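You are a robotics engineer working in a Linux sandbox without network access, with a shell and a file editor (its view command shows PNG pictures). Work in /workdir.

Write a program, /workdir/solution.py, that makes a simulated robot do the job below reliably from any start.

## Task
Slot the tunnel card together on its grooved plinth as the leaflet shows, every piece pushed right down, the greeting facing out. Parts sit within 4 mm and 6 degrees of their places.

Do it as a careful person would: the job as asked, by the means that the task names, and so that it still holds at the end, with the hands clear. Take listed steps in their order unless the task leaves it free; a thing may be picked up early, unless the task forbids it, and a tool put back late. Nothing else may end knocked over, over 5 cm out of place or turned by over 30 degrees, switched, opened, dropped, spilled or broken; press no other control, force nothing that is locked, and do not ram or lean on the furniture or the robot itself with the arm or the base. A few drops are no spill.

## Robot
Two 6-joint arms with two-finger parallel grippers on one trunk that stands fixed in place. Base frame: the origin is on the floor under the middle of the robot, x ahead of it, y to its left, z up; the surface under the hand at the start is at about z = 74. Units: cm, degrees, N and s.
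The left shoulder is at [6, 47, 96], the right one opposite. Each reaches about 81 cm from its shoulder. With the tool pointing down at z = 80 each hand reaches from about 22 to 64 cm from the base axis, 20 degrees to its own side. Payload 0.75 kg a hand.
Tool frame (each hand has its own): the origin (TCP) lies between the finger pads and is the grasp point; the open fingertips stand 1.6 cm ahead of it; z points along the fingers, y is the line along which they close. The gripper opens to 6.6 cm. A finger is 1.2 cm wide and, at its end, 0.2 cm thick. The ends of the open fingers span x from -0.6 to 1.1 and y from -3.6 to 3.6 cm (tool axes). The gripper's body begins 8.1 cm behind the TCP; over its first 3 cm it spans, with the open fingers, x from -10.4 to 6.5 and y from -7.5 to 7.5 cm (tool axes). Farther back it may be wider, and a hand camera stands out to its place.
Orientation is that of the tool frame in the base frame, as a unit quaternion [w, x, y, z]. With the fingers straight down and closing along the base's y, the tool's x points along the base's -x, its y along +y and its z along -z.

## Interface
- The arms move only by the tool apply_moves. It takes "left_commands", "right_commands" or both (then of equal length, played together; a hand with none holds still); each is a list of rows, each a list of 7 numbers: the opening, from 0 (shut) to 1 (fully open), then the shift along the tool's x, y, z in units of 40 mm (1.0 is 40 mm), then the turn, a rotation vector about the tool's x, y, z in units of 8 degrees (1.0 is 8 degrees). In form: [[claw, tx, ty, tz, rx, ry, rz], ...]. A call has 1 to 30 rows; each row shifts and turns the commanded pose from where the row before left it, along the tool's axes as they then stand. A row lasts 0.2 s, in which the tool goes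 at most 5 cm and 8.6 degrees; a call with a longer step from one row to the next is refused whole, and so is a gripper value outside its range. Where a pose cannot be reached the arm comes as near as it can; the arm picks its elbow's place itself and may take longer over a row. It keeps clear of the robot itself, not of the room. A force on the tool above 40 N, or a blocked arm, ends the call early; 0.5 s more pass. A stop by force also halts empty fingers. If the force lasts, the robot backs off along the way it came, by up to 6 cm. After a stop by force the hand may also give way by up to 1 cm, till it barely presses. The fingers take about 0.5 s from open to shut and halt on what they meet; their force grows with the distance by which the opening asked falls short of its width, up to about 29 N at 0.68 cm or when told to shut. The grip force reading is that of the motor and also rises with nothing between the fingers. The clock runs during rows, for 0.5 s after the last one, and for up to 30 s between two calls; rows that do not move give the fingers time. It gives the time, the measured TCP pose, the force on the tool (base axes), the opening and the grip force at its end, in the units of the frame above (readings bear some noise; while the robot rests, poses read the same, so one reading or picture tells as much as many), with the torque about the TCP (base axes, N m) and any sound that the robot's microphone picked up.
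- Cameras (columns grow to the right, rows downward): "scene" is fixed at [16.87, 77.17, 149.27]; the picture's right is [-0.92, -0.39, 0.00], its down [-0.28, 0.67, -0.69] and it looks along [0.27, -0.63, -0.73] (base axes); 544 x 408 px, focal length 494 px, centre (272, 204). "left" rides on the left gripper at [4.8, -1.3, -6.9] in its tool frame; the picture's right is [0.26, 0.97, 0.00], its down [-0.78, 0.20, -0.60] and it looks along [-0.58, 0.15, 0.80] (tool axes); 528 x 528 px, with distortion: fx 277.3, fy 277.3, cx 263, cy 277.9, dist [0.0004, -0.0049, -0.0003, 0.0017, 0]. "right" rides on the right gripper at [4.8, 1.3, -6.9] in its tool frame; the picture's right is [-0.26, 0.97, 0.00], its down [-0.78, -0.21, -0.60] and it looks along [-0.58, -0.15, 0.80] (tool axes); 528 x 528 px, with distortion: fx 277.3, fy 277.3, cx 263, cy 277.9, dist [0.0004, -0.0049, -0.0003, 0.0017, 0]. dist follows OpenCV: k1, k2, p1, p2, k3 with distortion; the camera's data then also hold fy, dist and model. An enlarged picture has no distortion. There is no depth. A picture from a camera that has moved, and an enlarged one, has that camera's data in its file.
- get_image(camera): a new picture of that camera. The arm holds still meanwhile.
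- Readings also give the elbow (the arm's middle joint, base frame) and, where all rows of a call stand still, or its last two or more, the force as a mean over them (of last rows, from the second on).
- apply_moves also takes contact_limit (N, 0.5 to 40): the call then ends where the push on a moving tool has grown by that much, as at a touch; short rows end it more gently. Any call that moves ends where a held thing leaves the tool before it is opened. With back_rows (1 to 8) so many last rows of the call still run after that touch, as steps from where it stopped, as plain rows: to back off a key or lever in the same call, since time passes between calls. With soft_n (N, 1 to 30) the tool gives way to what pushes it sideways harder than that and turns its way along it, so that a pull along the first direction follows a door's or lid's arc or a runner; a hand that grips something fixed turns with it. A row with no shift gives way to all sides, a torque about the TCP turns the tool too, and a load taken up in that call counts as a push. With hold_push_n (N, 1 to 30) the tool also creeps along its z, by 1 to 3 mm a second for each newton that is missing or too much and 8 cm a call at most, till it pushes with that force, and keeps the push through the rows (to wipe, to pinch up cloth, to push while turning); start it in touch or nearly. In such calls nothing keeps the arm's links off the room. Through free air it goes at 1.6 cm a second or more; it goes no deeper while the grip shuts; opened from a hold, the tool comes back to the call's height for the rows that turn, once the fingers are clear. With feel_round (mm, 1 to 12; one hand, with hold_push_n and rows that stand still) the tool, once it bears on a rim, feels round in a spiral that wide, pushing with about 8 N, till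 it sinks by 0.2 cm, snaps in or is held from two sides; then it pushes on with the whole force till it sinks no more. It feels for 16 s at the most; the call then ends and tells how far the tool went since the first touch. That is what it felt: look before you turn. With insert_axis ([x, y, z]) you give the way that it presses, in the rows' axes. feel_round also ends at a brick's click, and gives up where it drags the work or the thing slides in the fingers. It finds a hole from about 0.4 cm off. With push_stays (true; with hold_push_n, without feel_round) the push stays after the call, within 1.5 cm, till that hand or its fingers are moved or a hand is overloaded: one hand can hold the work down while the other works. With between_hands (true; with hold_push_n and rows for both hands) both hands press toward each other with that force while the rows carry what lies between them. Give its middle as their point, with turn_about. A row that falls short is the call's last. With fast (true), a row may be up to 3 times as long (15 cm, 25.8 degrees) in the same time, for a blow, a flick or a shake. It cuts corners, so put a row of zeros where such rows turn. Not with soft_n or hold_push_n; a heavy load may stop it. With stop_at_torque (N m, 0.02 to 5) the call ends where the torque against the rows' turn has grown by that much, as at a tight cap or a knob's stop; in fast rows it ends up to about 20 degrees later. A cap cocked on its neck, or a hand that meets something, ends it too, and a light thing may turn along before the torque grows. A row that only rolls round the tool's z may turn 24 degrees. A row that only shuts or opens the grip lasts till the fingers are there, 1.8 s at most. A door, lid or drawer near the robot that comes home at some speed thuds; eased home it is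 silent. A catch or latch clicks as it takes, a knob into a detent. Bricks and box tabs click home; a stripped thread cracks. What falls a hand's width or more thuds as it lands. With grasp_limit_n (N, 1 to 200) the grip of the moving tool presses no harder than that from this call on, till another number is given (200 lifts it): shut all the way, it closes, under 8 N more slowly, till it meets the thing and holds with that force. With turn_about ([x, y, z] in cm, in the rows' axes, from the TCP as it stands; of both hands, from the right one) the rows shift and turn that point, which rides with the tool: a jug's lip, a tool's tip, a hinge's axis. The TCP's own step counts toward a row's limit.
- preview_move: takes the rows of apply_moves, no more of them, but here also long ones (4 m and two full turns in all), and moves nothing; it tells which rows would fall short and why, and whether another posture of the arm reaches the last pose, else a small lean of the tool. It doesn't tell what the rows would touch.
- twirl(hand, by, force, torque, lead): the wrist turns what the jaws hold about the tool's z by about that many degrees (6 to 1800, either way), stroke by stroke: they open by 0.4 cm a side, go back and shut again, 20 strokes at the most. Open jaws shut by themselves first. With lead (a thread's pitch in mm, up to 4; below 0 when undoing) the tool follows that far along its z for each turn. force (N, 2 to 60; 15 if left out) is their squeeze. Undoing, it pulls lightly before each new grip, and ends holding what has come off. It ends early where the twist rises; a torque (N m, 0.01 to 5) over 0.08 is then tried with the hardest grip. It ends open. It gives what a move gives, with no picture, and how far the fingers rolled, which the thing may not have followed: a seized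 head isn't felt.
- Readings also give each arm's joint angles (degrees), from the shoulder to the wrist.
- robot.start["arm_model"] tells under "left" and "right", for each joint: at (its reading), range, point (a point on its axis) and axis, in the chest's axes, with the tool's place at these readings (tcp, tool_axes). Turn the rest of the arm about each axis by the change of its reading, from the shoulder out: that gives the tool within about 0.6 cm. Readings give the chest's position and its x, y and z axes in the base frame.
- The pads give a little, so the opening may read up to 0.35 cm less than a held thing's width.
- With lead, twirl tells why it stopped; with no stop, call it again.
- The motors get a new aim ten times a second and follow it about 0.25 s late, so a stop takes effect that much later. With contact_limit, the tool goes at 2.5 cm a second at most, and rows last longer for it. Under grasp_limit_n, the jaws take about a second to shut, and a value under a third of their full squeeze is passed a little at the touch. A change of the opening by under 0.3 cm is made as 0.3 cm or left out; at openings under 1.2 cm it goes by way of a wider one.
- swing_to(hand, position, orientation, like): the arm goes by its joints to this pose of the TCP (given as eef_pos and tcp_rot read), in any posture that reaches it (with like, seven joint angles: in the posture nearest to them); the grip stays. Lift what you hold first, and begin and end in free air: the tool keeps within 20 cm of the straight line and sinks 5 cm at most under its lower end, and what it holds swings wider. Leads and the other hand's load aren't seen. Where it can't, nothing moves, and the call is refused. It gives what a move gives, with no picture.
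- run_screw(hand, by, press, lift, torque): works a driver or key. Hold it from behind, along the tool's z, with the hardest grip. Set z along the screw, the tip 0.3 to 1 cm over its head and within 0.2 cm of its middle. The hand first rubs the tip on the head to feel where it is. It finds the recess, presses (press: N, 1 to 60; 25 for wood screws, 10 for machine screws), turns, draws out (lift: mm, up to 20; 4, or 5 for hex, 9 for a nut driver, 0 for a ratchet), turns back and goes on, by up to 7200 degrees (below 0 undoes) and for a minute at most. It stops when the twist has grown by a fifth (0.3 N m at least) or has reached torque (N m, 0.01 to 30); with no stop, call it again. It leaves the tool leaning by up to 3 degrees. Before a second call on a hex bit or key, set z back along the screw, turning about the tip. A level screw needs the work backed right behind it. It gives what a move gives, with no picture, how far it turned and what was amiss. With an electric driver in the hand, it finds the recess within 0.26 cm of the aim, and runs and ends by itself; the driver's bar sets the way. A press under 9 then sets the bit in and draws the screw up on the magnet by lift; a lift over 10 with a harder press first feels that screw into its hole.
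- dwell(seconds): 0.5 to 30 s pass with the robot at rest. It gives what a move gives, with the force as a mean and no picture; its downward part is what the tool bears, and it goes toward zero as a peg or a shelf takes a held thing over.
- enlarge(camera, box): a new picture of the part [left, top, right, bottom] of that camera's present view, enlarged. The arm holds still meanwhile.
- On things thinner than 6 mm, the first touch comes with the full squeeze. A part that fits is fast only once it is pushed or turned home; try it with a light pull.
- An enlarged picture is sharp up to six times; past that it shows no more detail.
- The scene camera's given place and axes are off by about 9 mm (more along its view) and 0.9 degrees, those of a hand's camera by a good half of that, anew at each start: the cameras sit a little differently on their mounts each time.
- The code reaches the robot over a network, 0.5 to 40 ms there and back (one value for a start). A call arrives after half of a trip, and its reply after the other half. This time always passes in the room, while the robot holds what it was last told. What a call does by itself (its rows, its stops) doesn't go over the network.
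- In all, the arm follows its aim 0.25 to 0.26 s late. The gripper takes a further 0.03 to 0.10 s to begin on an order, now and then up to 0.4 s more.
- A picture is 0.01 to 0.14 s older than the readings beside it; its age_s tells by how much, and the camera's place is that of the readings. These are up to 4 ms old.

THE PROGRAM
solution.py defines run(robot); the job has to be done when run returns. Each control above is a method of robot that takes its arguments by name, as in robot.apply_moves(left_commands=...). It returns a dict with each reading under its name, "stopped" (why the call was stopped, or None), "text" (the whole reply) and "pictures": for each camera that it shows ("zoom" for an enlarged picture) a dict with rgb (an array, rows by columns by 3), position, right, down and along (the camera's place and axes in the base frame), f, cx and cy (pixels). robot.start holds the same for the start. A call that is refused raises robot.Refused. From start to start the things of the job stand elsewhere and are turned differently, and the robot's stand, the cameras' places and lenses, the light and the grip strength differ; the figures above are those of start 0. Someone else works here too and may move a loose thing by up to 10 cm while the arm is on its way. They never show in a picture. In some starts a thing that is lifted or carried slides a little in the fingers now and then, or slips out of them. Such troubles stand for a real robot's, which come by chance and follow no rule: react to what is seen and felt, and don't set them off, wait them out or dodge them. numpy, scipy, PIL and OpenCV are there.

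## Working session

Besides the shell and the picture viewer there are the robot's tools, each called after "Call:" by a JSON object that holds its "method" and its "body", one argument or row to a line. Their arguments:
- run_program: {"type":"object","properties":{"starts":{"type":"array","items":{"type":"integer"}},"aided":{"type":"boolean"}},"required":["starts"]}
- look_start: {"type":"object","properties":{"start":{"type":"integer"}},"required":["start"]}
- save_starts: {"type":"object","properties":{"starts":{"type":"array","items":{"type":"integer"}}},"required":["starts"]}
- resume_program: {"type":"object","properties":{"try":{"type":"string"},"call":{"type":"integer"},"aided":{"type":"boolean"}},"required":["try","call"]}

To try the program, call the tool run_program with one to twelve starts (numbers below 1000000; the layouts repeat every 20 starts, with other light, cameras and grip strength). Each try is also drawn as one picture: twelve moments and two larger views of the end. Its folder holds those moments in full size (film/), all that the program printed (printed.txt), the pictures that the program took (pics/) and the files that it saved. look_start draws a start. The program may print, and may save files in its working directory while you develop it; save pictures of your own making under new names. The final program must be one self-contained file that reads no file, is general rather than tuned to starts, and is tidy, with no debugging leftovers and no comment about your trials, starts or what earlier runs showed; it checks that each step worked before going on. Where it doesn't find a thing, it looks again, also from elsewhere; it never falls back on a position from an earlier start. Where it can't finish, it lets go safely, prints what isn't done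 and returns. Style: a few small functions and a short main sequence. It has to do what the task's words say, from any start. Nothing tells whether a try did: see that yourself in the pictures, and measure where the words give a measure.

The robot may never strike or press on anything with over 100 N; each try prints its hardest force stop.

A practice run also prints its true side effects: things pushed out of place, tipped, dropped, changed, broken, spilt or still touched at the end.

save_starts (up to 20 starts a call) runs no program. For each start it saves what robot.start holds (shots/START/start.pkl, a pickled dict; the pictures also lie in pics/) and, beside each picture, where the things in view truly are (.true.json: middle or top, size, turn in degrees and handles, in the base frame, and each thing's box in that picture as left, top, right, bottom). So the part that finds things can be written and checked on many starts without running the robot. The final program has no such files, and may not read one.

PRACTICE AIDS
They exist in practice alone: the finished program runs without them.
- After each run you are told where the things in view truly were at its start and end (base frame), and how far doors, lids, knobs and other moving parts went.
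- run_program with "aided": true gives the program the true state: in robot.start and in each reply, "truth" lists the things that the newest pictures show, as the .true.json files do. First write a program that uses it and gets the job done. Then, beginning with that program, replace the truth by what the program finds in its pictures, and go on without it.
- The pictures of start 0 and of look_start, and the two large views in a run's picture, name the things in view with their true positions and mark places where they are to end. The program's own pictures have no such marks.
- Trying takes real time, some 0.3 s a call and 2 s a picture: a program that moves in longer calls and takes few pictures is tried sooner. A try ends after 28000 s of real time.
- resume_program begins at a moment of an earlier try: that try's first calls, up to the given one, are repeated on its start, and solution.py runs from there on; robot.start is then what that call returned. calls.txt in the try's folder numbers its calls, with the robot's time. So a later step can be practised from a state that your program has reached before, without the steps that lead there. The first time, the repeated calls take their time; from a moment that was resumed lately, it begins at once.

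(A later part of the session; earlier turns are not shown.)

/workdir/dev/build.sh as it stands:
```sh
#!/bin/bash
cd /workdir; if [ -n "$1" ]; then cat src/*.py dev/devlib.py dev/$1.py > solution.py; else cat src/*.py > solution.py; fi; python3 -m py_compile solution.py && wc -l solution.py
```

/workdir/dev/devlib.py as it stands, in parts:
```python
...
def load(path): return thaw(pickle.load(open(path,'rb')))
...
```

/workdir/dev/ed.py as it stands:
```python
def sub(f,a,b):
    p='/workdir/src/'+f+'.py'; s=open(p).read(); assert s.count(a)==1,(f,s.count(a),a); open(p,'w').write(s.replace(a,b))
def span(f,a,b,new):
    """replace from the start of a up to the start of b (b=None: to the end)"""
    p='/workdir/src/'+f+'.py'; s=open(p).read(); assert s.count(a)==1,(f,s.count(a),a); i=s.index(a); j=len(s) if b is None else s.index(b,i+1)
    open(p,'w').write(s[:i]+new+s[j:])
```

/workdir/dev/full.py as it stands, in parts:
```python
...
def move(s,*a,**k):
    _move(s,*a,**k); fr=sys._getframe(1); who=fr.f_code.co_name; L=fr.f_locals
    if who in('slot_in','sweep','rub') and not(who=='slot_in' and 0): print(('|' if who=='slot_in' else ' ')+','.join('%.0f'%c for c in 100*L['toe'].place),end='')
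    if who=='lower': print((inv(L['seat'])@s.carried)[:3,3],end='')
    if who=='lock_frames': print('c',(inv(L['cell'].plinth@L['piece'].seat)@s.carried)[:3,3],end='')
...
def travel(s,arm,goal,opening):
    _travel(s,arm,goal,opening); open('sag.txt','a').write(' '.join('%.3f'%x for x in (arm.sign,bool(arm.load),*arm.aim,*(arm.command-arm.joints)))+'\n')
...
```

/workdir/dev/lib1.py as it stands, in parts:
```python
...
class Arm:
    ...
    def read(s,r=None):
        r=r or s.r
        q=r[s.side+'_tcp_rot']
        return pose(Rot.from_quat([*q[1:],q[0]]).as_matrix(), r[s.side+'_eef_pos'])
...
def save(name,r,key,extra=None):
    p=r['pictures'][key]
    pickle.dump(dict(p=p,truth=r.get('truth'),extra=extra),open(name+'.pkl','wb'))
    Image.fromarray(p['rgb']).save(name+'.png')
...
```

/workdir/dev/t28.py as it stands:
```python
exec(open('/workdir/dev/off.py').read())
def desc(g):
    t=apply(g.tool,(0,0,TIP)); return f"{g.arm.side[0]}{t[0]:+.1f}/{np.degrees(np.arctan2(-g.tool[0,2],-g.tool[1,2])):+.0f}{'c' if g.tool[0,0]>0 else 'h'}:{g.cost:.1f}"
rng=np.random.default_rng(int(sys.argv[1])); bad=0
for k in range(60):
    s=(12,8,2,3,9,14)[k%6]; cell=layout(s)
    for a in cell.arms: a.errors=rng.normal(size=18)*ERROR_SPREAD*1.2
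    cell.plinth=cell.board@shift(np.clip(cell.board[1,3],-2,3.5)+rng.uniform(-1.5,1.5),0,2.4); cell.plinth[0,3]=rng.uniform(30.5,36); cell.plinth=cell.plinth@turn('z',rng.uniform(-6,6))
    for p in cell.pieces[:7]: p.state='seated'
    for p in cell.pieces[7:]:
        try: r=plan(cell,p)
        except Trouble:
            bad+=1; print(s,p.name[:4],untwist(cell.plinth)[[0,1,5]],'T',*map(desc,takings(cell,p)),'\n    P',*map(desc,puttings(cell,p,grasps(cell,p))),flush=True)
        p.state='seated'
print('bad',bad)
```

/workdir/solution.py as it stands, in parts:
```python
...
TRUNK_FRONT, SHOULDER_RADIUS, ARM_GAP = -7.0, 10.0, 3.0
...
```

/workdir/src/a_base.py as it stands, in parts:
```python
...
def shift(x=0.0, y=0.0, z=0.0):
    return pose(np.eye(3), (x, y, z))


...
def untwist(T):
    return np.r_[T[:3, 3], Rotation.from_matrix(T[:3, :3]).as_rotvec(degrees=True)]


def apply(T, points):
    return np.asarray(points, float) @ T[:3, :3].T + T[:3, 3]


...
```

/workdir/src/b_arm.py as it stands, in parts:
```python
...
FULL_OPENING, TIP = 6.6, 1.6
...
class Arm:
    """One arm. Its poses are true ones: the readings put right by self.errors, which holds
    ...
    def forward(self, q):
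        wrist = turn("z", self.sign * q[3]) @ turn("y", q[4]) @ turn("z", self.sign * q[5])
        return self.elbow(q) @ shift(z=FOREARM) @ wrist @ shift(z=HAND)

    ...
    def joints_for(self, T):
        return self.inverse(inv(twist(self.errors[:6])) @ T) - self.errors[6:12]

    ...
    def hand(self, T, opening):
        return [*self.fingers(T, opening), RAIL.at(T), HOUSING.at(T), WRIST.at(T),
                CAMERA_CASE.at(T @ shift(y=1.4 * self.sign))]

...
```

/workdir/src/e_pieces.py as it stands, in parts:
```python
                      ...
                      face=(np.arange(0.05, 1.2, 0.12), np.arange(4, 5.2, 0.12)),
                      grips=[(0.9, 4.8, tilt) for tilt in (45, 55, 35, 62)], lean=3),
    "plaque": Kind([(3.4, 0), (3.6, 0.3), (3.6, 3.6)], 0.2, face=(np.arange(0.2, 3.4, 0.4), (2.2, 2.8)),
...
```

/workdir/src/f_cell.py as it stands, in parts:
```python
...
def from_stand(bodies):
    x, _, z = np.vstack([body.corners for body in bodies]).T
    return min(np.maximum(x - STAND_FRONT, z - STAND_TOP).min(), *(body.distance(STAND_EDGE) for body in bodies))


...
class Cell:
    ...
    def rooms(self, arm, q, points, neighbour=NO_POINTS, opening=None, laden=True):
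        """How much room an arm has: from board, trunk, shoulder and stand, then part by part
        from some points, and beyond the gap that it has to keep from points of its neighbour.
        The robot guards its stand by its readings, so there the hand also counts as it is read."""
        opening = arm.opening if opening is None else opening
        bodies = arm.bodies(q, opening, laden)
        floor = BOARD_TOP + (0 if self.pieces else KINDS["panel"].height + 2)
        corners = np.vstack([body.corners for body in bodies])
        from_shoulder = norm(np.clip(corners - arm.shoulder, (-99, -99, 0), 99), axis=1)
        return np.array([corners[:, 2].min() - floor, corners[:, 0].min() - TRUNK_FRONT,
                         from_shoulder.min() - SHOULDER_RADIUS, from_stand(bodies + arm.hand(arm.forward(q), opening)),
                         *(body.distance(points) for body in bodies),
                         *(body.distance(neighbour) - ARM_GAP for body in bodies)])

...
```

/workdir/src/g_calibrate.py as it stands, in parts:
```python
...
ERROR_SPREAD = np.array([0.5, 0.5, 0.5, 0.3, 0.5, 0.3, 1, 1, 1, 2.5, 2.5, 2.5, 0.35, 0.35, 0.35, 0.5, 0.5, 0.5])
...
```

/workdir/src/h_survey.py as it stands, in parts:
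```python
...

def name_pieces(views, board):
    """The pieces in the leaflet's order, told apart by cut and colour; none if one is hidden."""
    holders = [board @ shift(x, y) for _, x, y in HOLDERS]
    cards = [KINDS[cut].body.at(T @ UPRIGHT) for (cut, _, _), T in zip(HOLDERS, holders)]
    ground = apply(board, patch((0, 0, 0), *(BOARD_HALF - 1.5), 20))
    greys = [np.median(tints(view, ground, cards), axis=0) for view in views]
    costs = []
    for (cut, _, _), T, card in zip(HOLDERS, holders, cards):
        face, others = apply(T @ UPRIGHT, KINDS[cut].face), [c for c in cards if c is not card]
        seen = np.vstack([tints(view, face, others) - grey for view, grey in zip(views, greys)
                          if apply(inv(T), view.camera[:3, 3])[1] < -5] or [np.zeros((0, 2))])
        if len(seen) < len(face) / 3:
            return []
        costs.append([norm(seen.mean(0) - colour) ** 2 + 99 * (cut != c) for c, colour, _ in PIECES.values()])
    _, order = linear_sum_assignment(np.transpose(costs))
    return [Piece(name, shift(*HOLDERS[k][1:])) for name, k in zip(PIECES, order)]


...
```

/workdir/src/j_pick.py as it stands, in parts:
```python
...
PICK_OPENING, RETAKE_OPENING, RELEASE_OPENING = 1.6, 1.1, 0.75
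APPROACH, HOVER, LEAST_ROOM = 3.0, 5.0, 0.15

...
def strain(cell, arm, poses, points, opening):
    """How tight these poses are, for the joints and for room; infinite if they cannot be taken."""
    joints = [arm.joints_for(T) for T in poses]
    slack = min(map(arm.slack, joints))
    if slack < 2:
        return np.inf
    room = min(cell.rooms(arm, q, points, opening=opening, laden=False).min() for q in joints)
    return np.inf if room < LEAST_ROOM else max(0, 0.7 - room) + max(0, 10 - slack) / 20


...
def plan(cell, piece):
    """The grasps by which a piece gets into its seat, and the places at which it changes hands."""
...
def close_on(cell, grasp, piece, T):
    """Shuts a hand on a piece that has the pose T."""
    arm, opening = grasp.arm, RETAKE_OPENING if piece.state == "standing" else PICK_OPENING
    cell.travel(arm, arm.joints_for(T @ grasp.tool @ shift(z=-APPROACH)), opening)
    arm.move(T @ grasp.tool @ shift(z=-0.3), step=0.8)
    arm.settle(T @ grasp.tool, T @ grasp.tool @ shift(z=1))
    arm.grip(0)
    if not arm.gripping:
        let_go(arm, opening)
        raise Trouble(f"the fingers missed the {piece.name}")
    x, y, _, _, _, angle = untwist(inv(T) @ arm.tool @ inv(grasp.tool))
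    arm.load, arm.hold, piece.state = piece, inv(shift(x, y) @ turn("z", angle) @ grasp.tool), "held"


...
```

```bash
cd /workdir && python3 - <<'E'
exec(open('/workdir/dev/ed.py').read())
sub('f_cell','''        return np.array([corners[:, 2].min() - floor, corners[:, 0].min() - TRUNK_FRONT,
                         from_shoulder.min() - SHOULDER_RADIUS, from_stand(bodies + arm.hand(arm.forward(q), opening)),
''','''        return np.array([corners[:, 2].min() - floor, corners[:, 0].min() - TRUNK_FRONT,
                         from_shoulder.min() - SHOULDER_RADIUS, from_stand(bodies),
                         from_stand(arm.hand(arm.forward(q), opening)) + 0.4,
''')
sub('e_pieces','grips=[(0.9, 4.8, tilt) for tilt in (45, 55, 35, 62)], lean=3),','grips=[(0.9, 4.8, tilt) for tilt in (45, 55, 35, 62)] + [(1.25, 5.05, 40), (1.25, 5.05, 32)],\n                      lean=3),')
sub('j_pick','APPROACH, HOVER, LEAST_ROOM = 3.0, 5.0, 0.15','APPROACH, HOVER = 3.0, 5.0')
sub('j_pick','''    return np.inf if room < LEAST_ROOM else max(0, 0.7 - room) + max(0, 10 - slack) / 20''','''    return np.inf if room < -0.2 else max(0, 0.7 - room) + 2 * (room < 0.15) + max(0, 10 - slack) / 20''')
E
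python3 - <<'E'
s=open('/workdir/dev/t28.py').read()
s=s.replace("    for a in cell.arms: a.errors=rng.normal(size=18)*ERROR_SPREAD*1.2","    for a in cell.arms: a.errors=ERR[rng.integers(len(ERR))]*rng.choice([1.2,-1.2])").replace("bad=0","bad=0; ERR=np.load('/workdir/dev/errors.npy').reshape(-1,18)").replace("rng.uniform(30.5,36)","rng.uniform(29,34)")
s=s.replace("        try: r=plan(cell,p)\n","        try:\n            r=plan(cell,p)\n            if max(g.cost for g in r[0])>2: print(s,p.name[:4],untwist(cell.plinth)[[0,1,5]],'daring',*map(desc,r[0]))\n")
open('/workdir/dev/t28.py','w').write(s)
E
(python3 dev/t28.py 1 > /tmp/a0.txt &  python3 dev/t28.py 2 > /tmp/a1.txt; wait); cat /tmp/a0.txt /tmp/a1.txt | cut -c1-160; grep -n -B6 -A3 swing runs/077_start105/calls.txt
```

```text
bad 0
3 blue [ 29.5   15.85 -95.54] T r+0.9/+45c:0.0 r+0.9/+45h:0.1 r+0.9/+55c:0.0 r+0.9/+55h:0.1 r+0.9/+35c:0.1 r+0.9/+35h:0.2 r+0.9/+62c:0.1 r+0.9/+62h:0.2 r+1.2/+4
    P l+1.2/+32c:1.0 l+1.2/+32h:1.1
12 blue [ 29.56   5.69 -96.76] T r+0.9/+45c:0.0 r+0.9/+45h:0.1 r+0.9/+55c:0.0 r+0.9/+55h:0.1 r+0.9/+35c:0.2 r+0.9/+35h:0.3 r+0.9/+62c:0.5 r+0.9/+62h:0.3 r+1.2/+
    P
12 blue [ 29.98   7.17 -96.21] T r+0.9/+45c:0.0 r+0.9/+45h:0.1 r+0.9/+55c:0.2 r+0.9/+55h:0.1 r+0.9/+35c:0.2 r+0.9/+35h:0.3 r+0.9/+62h:0.3 r+1.2/+40c:0.2 r+1.2/+
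    P
3 blue [ 30.16  15.19 -95.22] T r+0.9/+45c:0.0 r+0.9/+45h:0.1 r+0.9/+55c:0.0 r+0.9/+55h:0.1 r+0.9/+35c:0.1 r+0.9/+35h:0.2 r+0.9/+62c:0.1 r+0.9/+62h:0.2 r+1.2/+4
    P l+0.9/+35c:3.0 l+0.9/+35h:3.1 l+1.2/+32c:0.9 l+1.2/+32h:1.0
3 blue [ 29.29  14.3  -92.53] T r+0.9/+45c:0.1 r+0.9/+45h:0.2 r+0.9/+55c:0.0 r+0.9/+55h:0.1 r+0.9/+35c:0.2 r+0.9/+35h:0.3 r+0.9/+62c:0.1 r+0.9/+62h:0.2 r+1.2/+4
    P
bad 5
458-458 908.5 s apply_moves
459-459 912.9 s apply_moves
460-460 912.9 s enlarge
461-461 919.9 s apply_moves
462-462 924.0 s apply_moves
463-463 925.6 s apply_moves
464:464 926.3 s swing_to
465-465 928.0 s apply_moves
466-466 934.7 s apply_moves
467-467 938.5 s apply_moves
```

```bash
cd /workdir && cat > dev/y3.py <<'E'
np.set_printoptions(precision=2, suppress=True, linewidth=170)
from PIL import Image
def run(robot):
    print(robot.start['text'][:1100])
    P={s:robot.get_image(camera=s)['pictures'][s] for s in ('left','right','scene')}
    Image.fromarray(np.hstack([np.pad(np.uint8(p['rgb']),((0,528-p['rgb'].shape[0]),(0,0),(0,0))) for p in P.values()])).save('three.png')
E
cat src/*.py dev/y3.py > solution.py; ls runs/077_start105/pics | sed -n '80,120p' | tr '\n' ' '
```

```text
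148_zoom.png 156_zoom.json 156_zoom.png 158_zoom.json 158_zoom.png 164_zoom.json 164_zoom.png 167_zoom.json 167_zoom.png 178_zoom.json 178_zoom.png 181_zoom.json 181_zoom.png 182_zoom.json 182_zoom.png 186_zoom.json 186_zoom.png 187_zoom.json 187_zoom.png 210_zoom.json 210_zoom.png 211_zoom.json 211_zoom.png 215_zoom.json 215_zoom.png 219_zoom.json 219_zoom.png 230_zoom.json 230_zoom.png 233_zoom.json 233_zoom.png 234_zoom.json 234_zoom.png 238_zoom.json 238_zoom.png 239_zoom.json 239_zoom.png 261_zoom.json 261_zoom.png 262_zoom.json 262_zoom.png 
```

Call:
{"method": "resume_program", "body": {
  "try": "077_start105",
  "call": 463
}}

```text
start 105: the program ran to its end; ended at 926 s after 3 calls; force stops 1, the hardest at 40 N; side effects: fly orange is still touched; picture: runs/082_start105/film.png
truly, at the start (base frame, cm): grooved plinth middle [36.1, 3.3, 76.3], turned 101.0 degrees; yellow back panel middle [51.7, 36.2, 80.7], turned -90.0 degrees; purple frame middle [41.9, -27.4, 80.7], turned -90.0 degrees; green frame middle [32.4, 36.2, 80.7], turned -90.0 degrees; pink frame middle [51.4, -27.4, 80.7], turned -90.0 degrees; white frame middle [41.9, 36.2, 80.7], turned -90.0 degrees; slotted strip middle [46.7, 21.2, 76.8], turned -90.0 degrees; slotted strip middle [37.2, 21.2, 76.8], turned -90.0 degrees; orange card butterfly middle [32.7, -24.6, 78.1], turned -90.0 degrees; blue card butterfly middle [32.7, -12.6, 78.1], turned -90.0 degrees; greeting plaque middle [44.7, -12.4, 76.9], turned -90.0 degrees; grey project board middle [41.7, 4.4, 75.1], turned -90.0 degrees; tunnel card leaflet middle [70.5, -2.9, 87.3], turned -83.0 degrees
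truly, at the end (base frame, cm): grooved plinth middle [36.9, 1.9, 76.3], turned -92.0 degrees; yellow back panel middle [42.5, 1.7, 81.9], turned -92.0 degrees; purple frame middle [40.5, 1.7, 81.9], turned -92.0 degrees; green frame middle [38.5, 1.9, 81.9], turned -92.0 degrees; pink frame middle [36.5, 1.9, 81.9], turned -92.0 degrees; white frame middle [34.5, 2.0, 81.9], turned -92.0 degrees; slotted strip middle [38.5, 7.1, 87.3], turned -2.0 degrees; slotted strip middle [38.1, -3.3, 87.3], turned 178.0 degrees; orange card butterfly middle [33.0, -24.4, 78.1], turned -89.0 degrees; blue card butterfly middle [32.6, -12.6, 78.1], turned -90.0 degrees; greeting plaque middle [44.6, -12.4, 76.9], turned -90.0 degrees; grey project board middle [41.6, 4.4, 75.1], turned -90.0 degrees; tunnel card leaflet middle [70.5, -2.9, 87.3], turned -83.0 degrees
time: 925.6
left_eef_pos: [32.2, 34.94, 111.87]
left_tcp_rot: [0.045, -0.001, 0.999, -0.026]
left_wrist_force: [1.7, -0.2, 0.6]
left_moment: [-0.01, 0.06, -0.02]
left_width: 5.97
left_finger_force: 0.0
left_joint angles: [24.3, -16.3, 0.0, 96.2, 0.6, 94.3, 24.5]
left_elbow: [3.48, 48.11, 126.5]
right_eef_pos: [35.58, -27.57, 83.61]
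right_tcp_rot: [0.311, -0.595, 0.687, 0.278]
right_wrist_force: [-0.6, -3.5, 5.3]
right_moment: [-0.27, 0.11, -0.04]
right_width: 1.67
right_finger_force: 2.1
right_joint angles: [9.0, 16.1, 0.0, 136.1, 81.0, 47.5, -141.7]
right_elbow: [19.89, -44.79, 123.2]
right joints allow a turn about the tool's z of: [310.0, -30.0]
chest position: [-0.02, -0.02, 95.98]
chest axes: [[1.0, 0.0, 0.0002], [0.0, 1.0, 0.0], [-0.0002, 0.0, 1.0]]
stops so far: 1, the hardest at 40 N
stopped in row 4 (right hand): the force on the tool passed its limit at 40 N (the readings are from after the stop); the commanded pose is now the measured one
```

View /workdir/runs/082_start105/three.png

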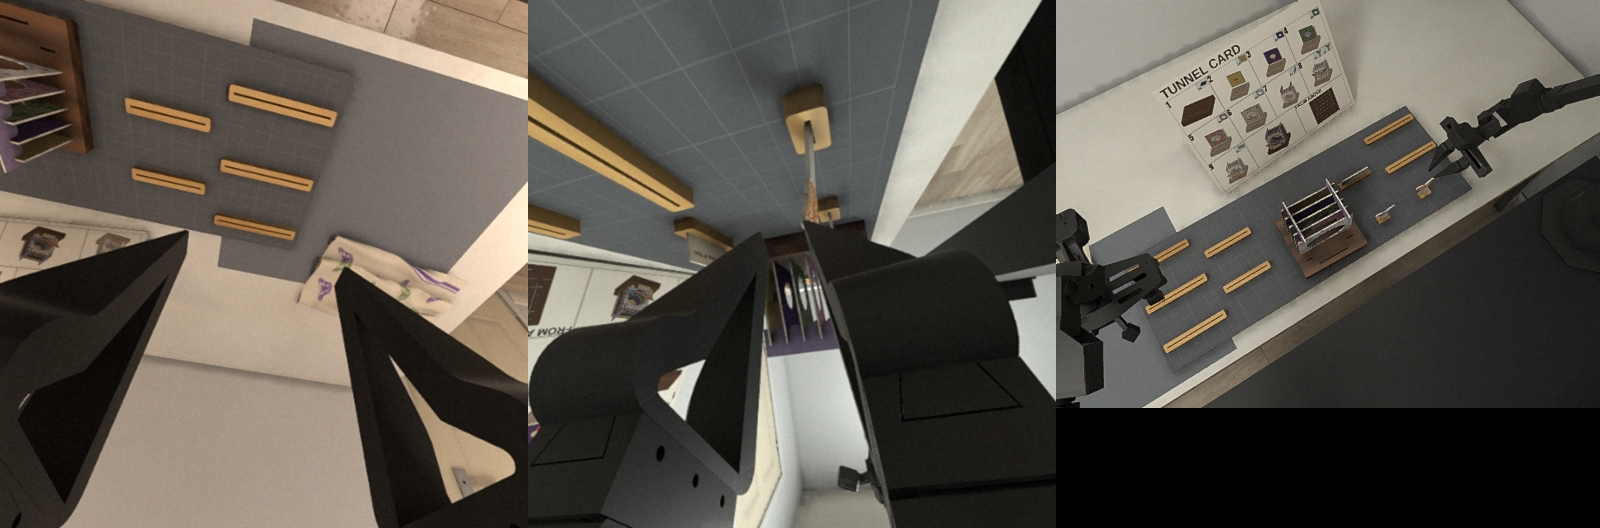

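View /workdir/runs/077_start105/pics/460_zoom.png

```text
The path /workdir/runs/077_start105/pics/460_zoom.png does not exist. Please provide a valid path.
```

```bash
cd /workdir && python3 - <<'E'
exec(open('/workdir/dev/ed.py').read())
sub('j_pick','''    cell.travel(arm, arm.joints_for(T @ grasp.tool @ shift(z=-APPROACH)), opening)
    arm.move(T @ grasp.tool @ shift(z=-0.3), step=0.8)
''','''    before = T @ grasp.tool @ shift(z=-APPROACH)
    cell.travel(arm, arm.joints_for(before), opening)
    arm.settle(before, T @ grasp.tool, tolerance=0.2)
    arm.move(T @ grasp.tool @ shift(z=-0.3), step=0.6)
''')
E
cat >> dev/full.py <<'E'
_settle=Arm.settle
def settle(s,T,*a,**k):
    who=sys._getframe(1).f_code.co_name; n=s.robot.n; e=apply(inv(T)@s.tool,(0,0,TIP))-(0,0,TIP); _settle(s,T,*a,**k)
    if who=='close_on': print('settle',e,s.robot.n-n,apply(inv(T)@s.tool,(0,0,TIP))-(0,0,TIP))
Arm.settle=settle
E
dev/build.sh full
```

```text
1781 solution.py
```

Call:
{"method": "run_program", "body": {
  "starts": [105,108,112],
  "aided": true
}}

```text
start 105: the program ran to its end; ended at 1293 s after 628 calls; force stops 0; side effects: none; picture: runs/083_start105/film.png
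truly, at the start (base frame, cm): grooved plinth middle [36.1, 3.3, 76.3], turned 101.0 degrees; yellow back panel middle [51.7, 36.2, 80.7], turned -90.0 degrees; purple frame middle [41.9, -27.4, 80.7], turned -90.0 degrees; green frame middle [32.4, 36.2, 80.7], turned -90.0 degrees; pink frame middle [51.4, -27.4, 80.7], turned -90.0 degrees; white frame middle [41.9, 36.2, 80.7], turned -90.0 degrees; slotted strip middle [46.7, 21.2, 76.8], turned -90.0 degrees; slotted strip middle [37.2, 21.2, 76.8], turned -90.0 degrees; orange card butterfly middle [32.7, -24.6, 78.1], turned -90.0 degrees; blue card butterfly middle [32.7, -12.6, 78.1], turned -90.0 degrees; greeting plaque middle [44.7, -12.4, 76.9], turned -90.0 degrees; grey project board middle [41.7, 4.4, 75.1], turned -90.0 degrees; tunnel card leaflet middle [70.5, -2.9, 87.3], turned -83.0 degrees
truly, at the end (base frame, cm): grooved plinth middle [36.6, 2.6, 76.3], turned -90.0 degrees; yellow back panel middle [42.4, 2.5, 81.9], turned -90.0 degrees; purple frame middle [40.3, 2.5, 81.9], turned -90.0 degrees; green frame middle [38.3, 2.5, 81.9], turned -90.0 degrees; pink frame middle [36.4, 2.5, 81.9], turned -90.0 degrees; white frame middle [34.4, 2.5, 81.9], turned -90.0 degrees; slotted strip middle [38.4, -2.7, 87.3], turned 0.0 degrees; slotted strip middle [38.3, 7.7, 87.3], turned -180.0 degrees; orange card butterfly middle [32.4, 7.8, 79.3], turned -90.0 degrees; blue card butterfly middle [32.4, -2.7, 79.3], turned -90.0 degrees; greeting plaque middle [30.4, 2.6, 78.1], turned -89.0 degrees

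yel 0.10 pur 0.14 gre 0.14 pin 0.10 whi 0.10 lef 0.11 rig 0.16 ora 0.10 blu 0.00 gre 0.00

start 108: the program ran to its end; ended at 1334 s after 666 calls; force stops 0; side effects: none; picture: runs/083_start108/film.png
truly, at the start (base frame, cm): grooved plinth middle [40.8, 12.0, 76.3], turned -173.0 degrees; yellow back panel middle [46.8, 45.0, 80.7], turned -90.0 degrees; purple frame middle [36.9, -18.5, 80.7], turned -90.0 degrees; green frame middle [27.5, 45.1, 80.7], turned -90.0 degrees; pink frame middle [46.4, -18.6, 80.7], turned -90.0 degrees; white frame middle [37.0, 45.1, 80.7], turned -90.0 degrees; slotted strip middle [41.8, 30.0, 76.8], turned -90.0 degrees; slotted strip middle [32.3, 30.1, 76.8], turned -90.0 degrees; orange card butterfly middle [27.7, -15.7, 78.1], turned -90.0 degrees; blue card butterfly middle [27.7, -3.7, 78.1], turned -90.0 degrees; greeting plaque middle [39.7, -3.6, 76.9], turned -90.0 degrees; grey project board middle [36.8, 13.3, 75.1], turned -90.0 degrees; tunnel card leaflet middle [64.4, 13.5, 87.3], turned -85.0 degrees
truly, at the end (base frame, cm): grooved plinth middle [31.7, 10.1, 76.3], turned -90.0 degrees; yellow back panel middle [37.5, 10.0, 81.9], turned -90.0 degrees; purple frame middle [35.6, 10.0, 81.9], turned -90.0 degrees; green frame middle [33.6, 10.1, 81.9], turned -90.0 degrees; pink frame middle [31.5, 10.1, 81.9], turned -90.0 degrees; white frame middle [29.5, 10.1, 81.9], turned -90.0 degrees; slotted strip middle [33.6, 15.2, 87.3], turned 179.0 degrees; slotted strip middle [33.5, 4.9, 87.3], turned -1.0 degrees; orange card butterfly middle [27.6, 15.4, 79.3], turned -91.0 degrees; blue card butterfly middle [27.5, 4.8, 79.3], turned -90.0 degrees; greeting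 plaque middle [25.5, 10.1, 78.1], turned -90.0 degrees; grey project board middle [36.4, 13.4, 75.1], turned -90.0 degrees

yel 0.10 pur 0.14 gre 0.10 pin 0.00 whi 0.00 lef 0.11 rig 0.06 ora 0.10 blu 0.00 gre 0.00

start 112: the program ran to its end; ended at 1168 s after 580 calls; force stops 0; side effects: none; picture: runs/083_start112/film.png
truly, at the start (base frame, cm): grooved plinth middle [39.9, 9.6, 76.3], turned 27.0 degrees; yellow back panel middle [47.2, 41.1, 80.7], turned -91.0 degrees; purple frame middle [36.1, -22.3, 80.7], turned -91.0 degrees; green frame middle [27.9, 41.5, 80.7], turned -91.0 degrees; pink frame middle [45.5, -22.5, 80.7], turned -91.0 degrees; white frame middle [37.3, 41.3, 80.7], turned -91.0 degrees; slotted strip middle [41.8, 26.2, 76.8], turned -91.0 degrees; slotted strip middle [32.3, 26.4, 76.8], turned -91.0 degrees; orange card butterfly middle [26.9, -19.3, 78.1], turned -91.0 degrees; blue card butterfly middle [27.1, -7.3, 78.1], turned -91.0 degrees; greeting plaque middle [39.1, -7.4, 76.9], turned -91.0 degrees; grey project board middle [36.5, 9.5, 75.1], turned -91.0 degrees; tunnel card leaflet middle [64.4, 7.8, 87.3], turned -95.0 degrees
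truly, at the end (base frame, cm): grooved plinth middle [34.6, 6.8, 76.3], turned -93.0 degrees; yellow back panel middle [40.4, 6.5, 81.9], turned -93.0 degrees; purple frame middle [38.4, 6.6, 81.9], turned -93.0 degrees; green frame middle [36.4, 6.7, 81.9], turned -93.0 degrees; pink frame middle [34.4, 6.7, 81.9], turned -93.0 degrees; white frame middle [32.4, 6.8, 81.9], turned -93.0 degrees; slotted strip middle [36.7, 11.8, 87.3], turned -3.0 degrees; slotted strip middle [36.2, 1.5, 87.3], turned -3.0 degrees; orange card butterfly middle [30.7, 12.3, 79.3], turned -93.0 degrees; blue card butterfly middle [30.1, 1.7, 79.3], turned -94.0 degrees; greeting plaque middle [28.4, 7.0, 78.1], turned -93.0 degrees; grey project board middle [36.3, 9.4, 75.1], turned -91.0 degrees

yel 0.01 pur 0.01 gre 0.01 pin 0.11 whi 0.12 lef 0.05 rig 0.10 ora 0.02 blu 0.04 gre 0.12
```

```bash
cd /workdir && grep -h "^settle" runs/083_*/log.txt | cut -c1-70 | paste - - ; grep -h "^push\|^board" runs/083_start108/log.txt | paste - - - -
```

```text
settle [0.19 0.16 0.38] 2 [-0.04  0.03  0.17]	settle [-0.17 -0.02 -0.28] 4 [0.06 0.03 0.05]
settle [ 0.12 -0.41 -0.06] 2 [ 0.07 -0.09 -0.11]	settle [ 0.13 -0.04 -0.38] 2 [-0.01  0.02  0.02]
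settle [-0.15  0.23  0.3 ] 2 [-0.04 -0.02  0.11]	settle [-0.08 -0.02 -0.32] 2 [-0.04 -0.03  0.06]
settle [-0.19 -0.08 -0.07] 1 [ 0.04 -0.14 -0.04]	settle [ 0.06 -0.06 -0.28] 3 [-0.04  0.03  0.06]
settle [-0.21 -0.22  0.42] 2 [ 0.02 -0.    0.19]	settle [-0.04  0.16 -0.28] 3 [-0.03 -0.04  0.04]
settle [ 0.29 -0.05 -0.02] 1 [-0.07 -0.03  0.04]	settle [-0.13  0.02 -0.31] 2 [-0.04  0.06  0.04]
settle [ 0.09 -0.2  -0.04] 2 [0.04 0.03 0.06]	settle [-0.09  0.01 -0.3 ] 1 [-0.02 -0.04 -0.08]
settle [ 0.17 -0.32  0.06] 2 [ 0.05 -0.04  0.03]	settle [ 0.11  0.03 -0.34] 1 [0.02 0.03 0.02]
settle [ 0.31 -0.3  -0.51] 2 [ 0.13 -0.06 -0.  ]	settle [-0.02 -0.03 -0.35] 2 [-0.07  0.02 -0.01]
settle [-0.09 -0.67 -0.33] 2 [ 0.08 -0.03 -0.09]	settle [ 0.09 -0.17 -0.45] 1 [ 0.01 -0.07 -0.05]
settle [ 0.05 -0.28  0.13] 2 [ 0.04 -0.07  0.13]	settle [-0.07 -0.06 -0.34] 1 [-0.03 -0.    0.03]
settle [ 0.21 -0.01  0.18] 2 [-0.1  -0.07  0.11]	settle [-0.14 -0.1  -0.29] 3 [0.05 0.03 0.03]
settle [0.34 0.29 0.14] 2 [0.1  0.09 0.04]	settle [ 0.1   0.05 -0.46] 4 [ 0.04 -0.01  0.07]
settle [-0.28 -0.28  0.44] 2 [-0.01 -0.13 -0.02]	settle [-0.1  -0.07 -0.25] 2 [-0.02 -0.03 -0.01]
settle [0.12 0.22 0.11] 2 [-0.17  0.06  0.01]	settle [-0.11  0.03 -0.36] 2 [-0.01 -0.07  0.  ]
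settle [-0.08 -0.54  0.62] 2 [-0.07 -0.    0.18]	settle [-0.12  0.01 -0.26] 3 [ 0.04  0.01 -0.02]
settle [-0.96  0.39  0.74] 4 [-0.09  0.07  0.06]	settle [ 0.02 -0.   -0.39] 1 [ 0.    0.06 -0.04]
settle [-0.14  0.43  0.07] 1 [ 0.04  0.01 -0.15]	settle [ 0.02  0.11 -0.42] 3 [ 0.09 -0.04  0.01]
settle [ 0.31  0.41 -0.41] 2 [ 0.1   0.09 -0.06]	settle [ 0.23  0.16 -0.39] 5 [0.06 0.04 0.07]
settle [ 0.38 -0.03 -0.21] 1 [ 0.13 -0.05 -0.1 ]	settle [ 0.09 -0.09 -0.41] 3 [-0.   -0.08 -0.04]
settle [-0.21  0.22 -0.  ] 3 [-0.02 -0.    0.03]	settle [-0.09 -0.07 -0.29] 1 [ 0.03 -0.03  0.05]
settle [ 0.14 -0.31  0.13] 3 [-0.01 -0.02 -0.04]	settle [-0.1   0.09 -0.36] 4 [-0.01 -0.01  0.02]
settle [-0.03  0.05  0.1 ] 1 [-0.05 -0.06 -0.1 ]	settle [-0.06 -0.09 -0.4 ] 1 [ 0.   -0.04 -0.04]
settle [-0.12  0.03  0.36] 2 [-0.06  0.03  0.08]	settle [-0.08  0.05 -0.22] 2 [-0.01  0.04 -0.05]
settle [ 0.04 -0.    0.04] 2 [-0.06 -0.04  0.08]	settle [ 0.01 -0.02 -0.31] 2 [-0.05  0.07  0.02]
settle [-0.12  0.14  0.39] 2 [-0.03 -0.    0.1 ]	settle [-0.08  0.11 -0.27] 2 [ 0.01  0.02 -0.  ]
settle [-0.04  0.15  0.15] 2 [0.06 0.05 0.02]	settle [-0.01 -0.01 -0.41] 1 [-0.02 -0.01 -0.05]
settle [-0.08 -0.07  0.59] 2 [-0.02 -0.01 -0.  ]	settle [-0.1   0.02 -0.25] 1 [-0.08  0.02 -0.01]
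settle [0.23 0.21 0.29] 2 [0.02 0.01 0.06]	settle [ 0.01 -0.04 -0.27] 1 [0.01 0.01 0.03]
settle [-0.16 -0.14  0.25] 2 [-0.15 -0.04 -0.08]	settle [-0.04  0.04 -0.44] 2 [0.04 0.04 0.  ]
settle [ 0.25  0.22 -0.22] 1 [ 0.06  0.07 -0.15]	settle [ 0.11  0.02 -0.35] 2 [0.08 0.05 0.01]
settle [ 0.62  0.24 -0.  ] 2 [ 0.09 -0.08 -0.08]	settle [ 0.17 -0.02 -0.37] 3 [-0.02  0.    0.05]
settle [-0.27 -0.17  0.32] 3 [-0.03 -0.03  0.09]	settle [ 0.02 -0.   -0.55] 5 [ 0.13  0.02 -0.11]
board [ 37.69  13.02 -90.18] 0.78	push [  1.5   -0.68 -58.74] 78	push [  3.69  -4.93 -36.38] 84	push [  0.4   -1.83 -15.6 ] 92
push [ 1.79  0.69 -2.37] 99	push [ 3.18 -3.96 -0.24] 106	board [ 37.69  13.01 -90.23] 0.73	
```

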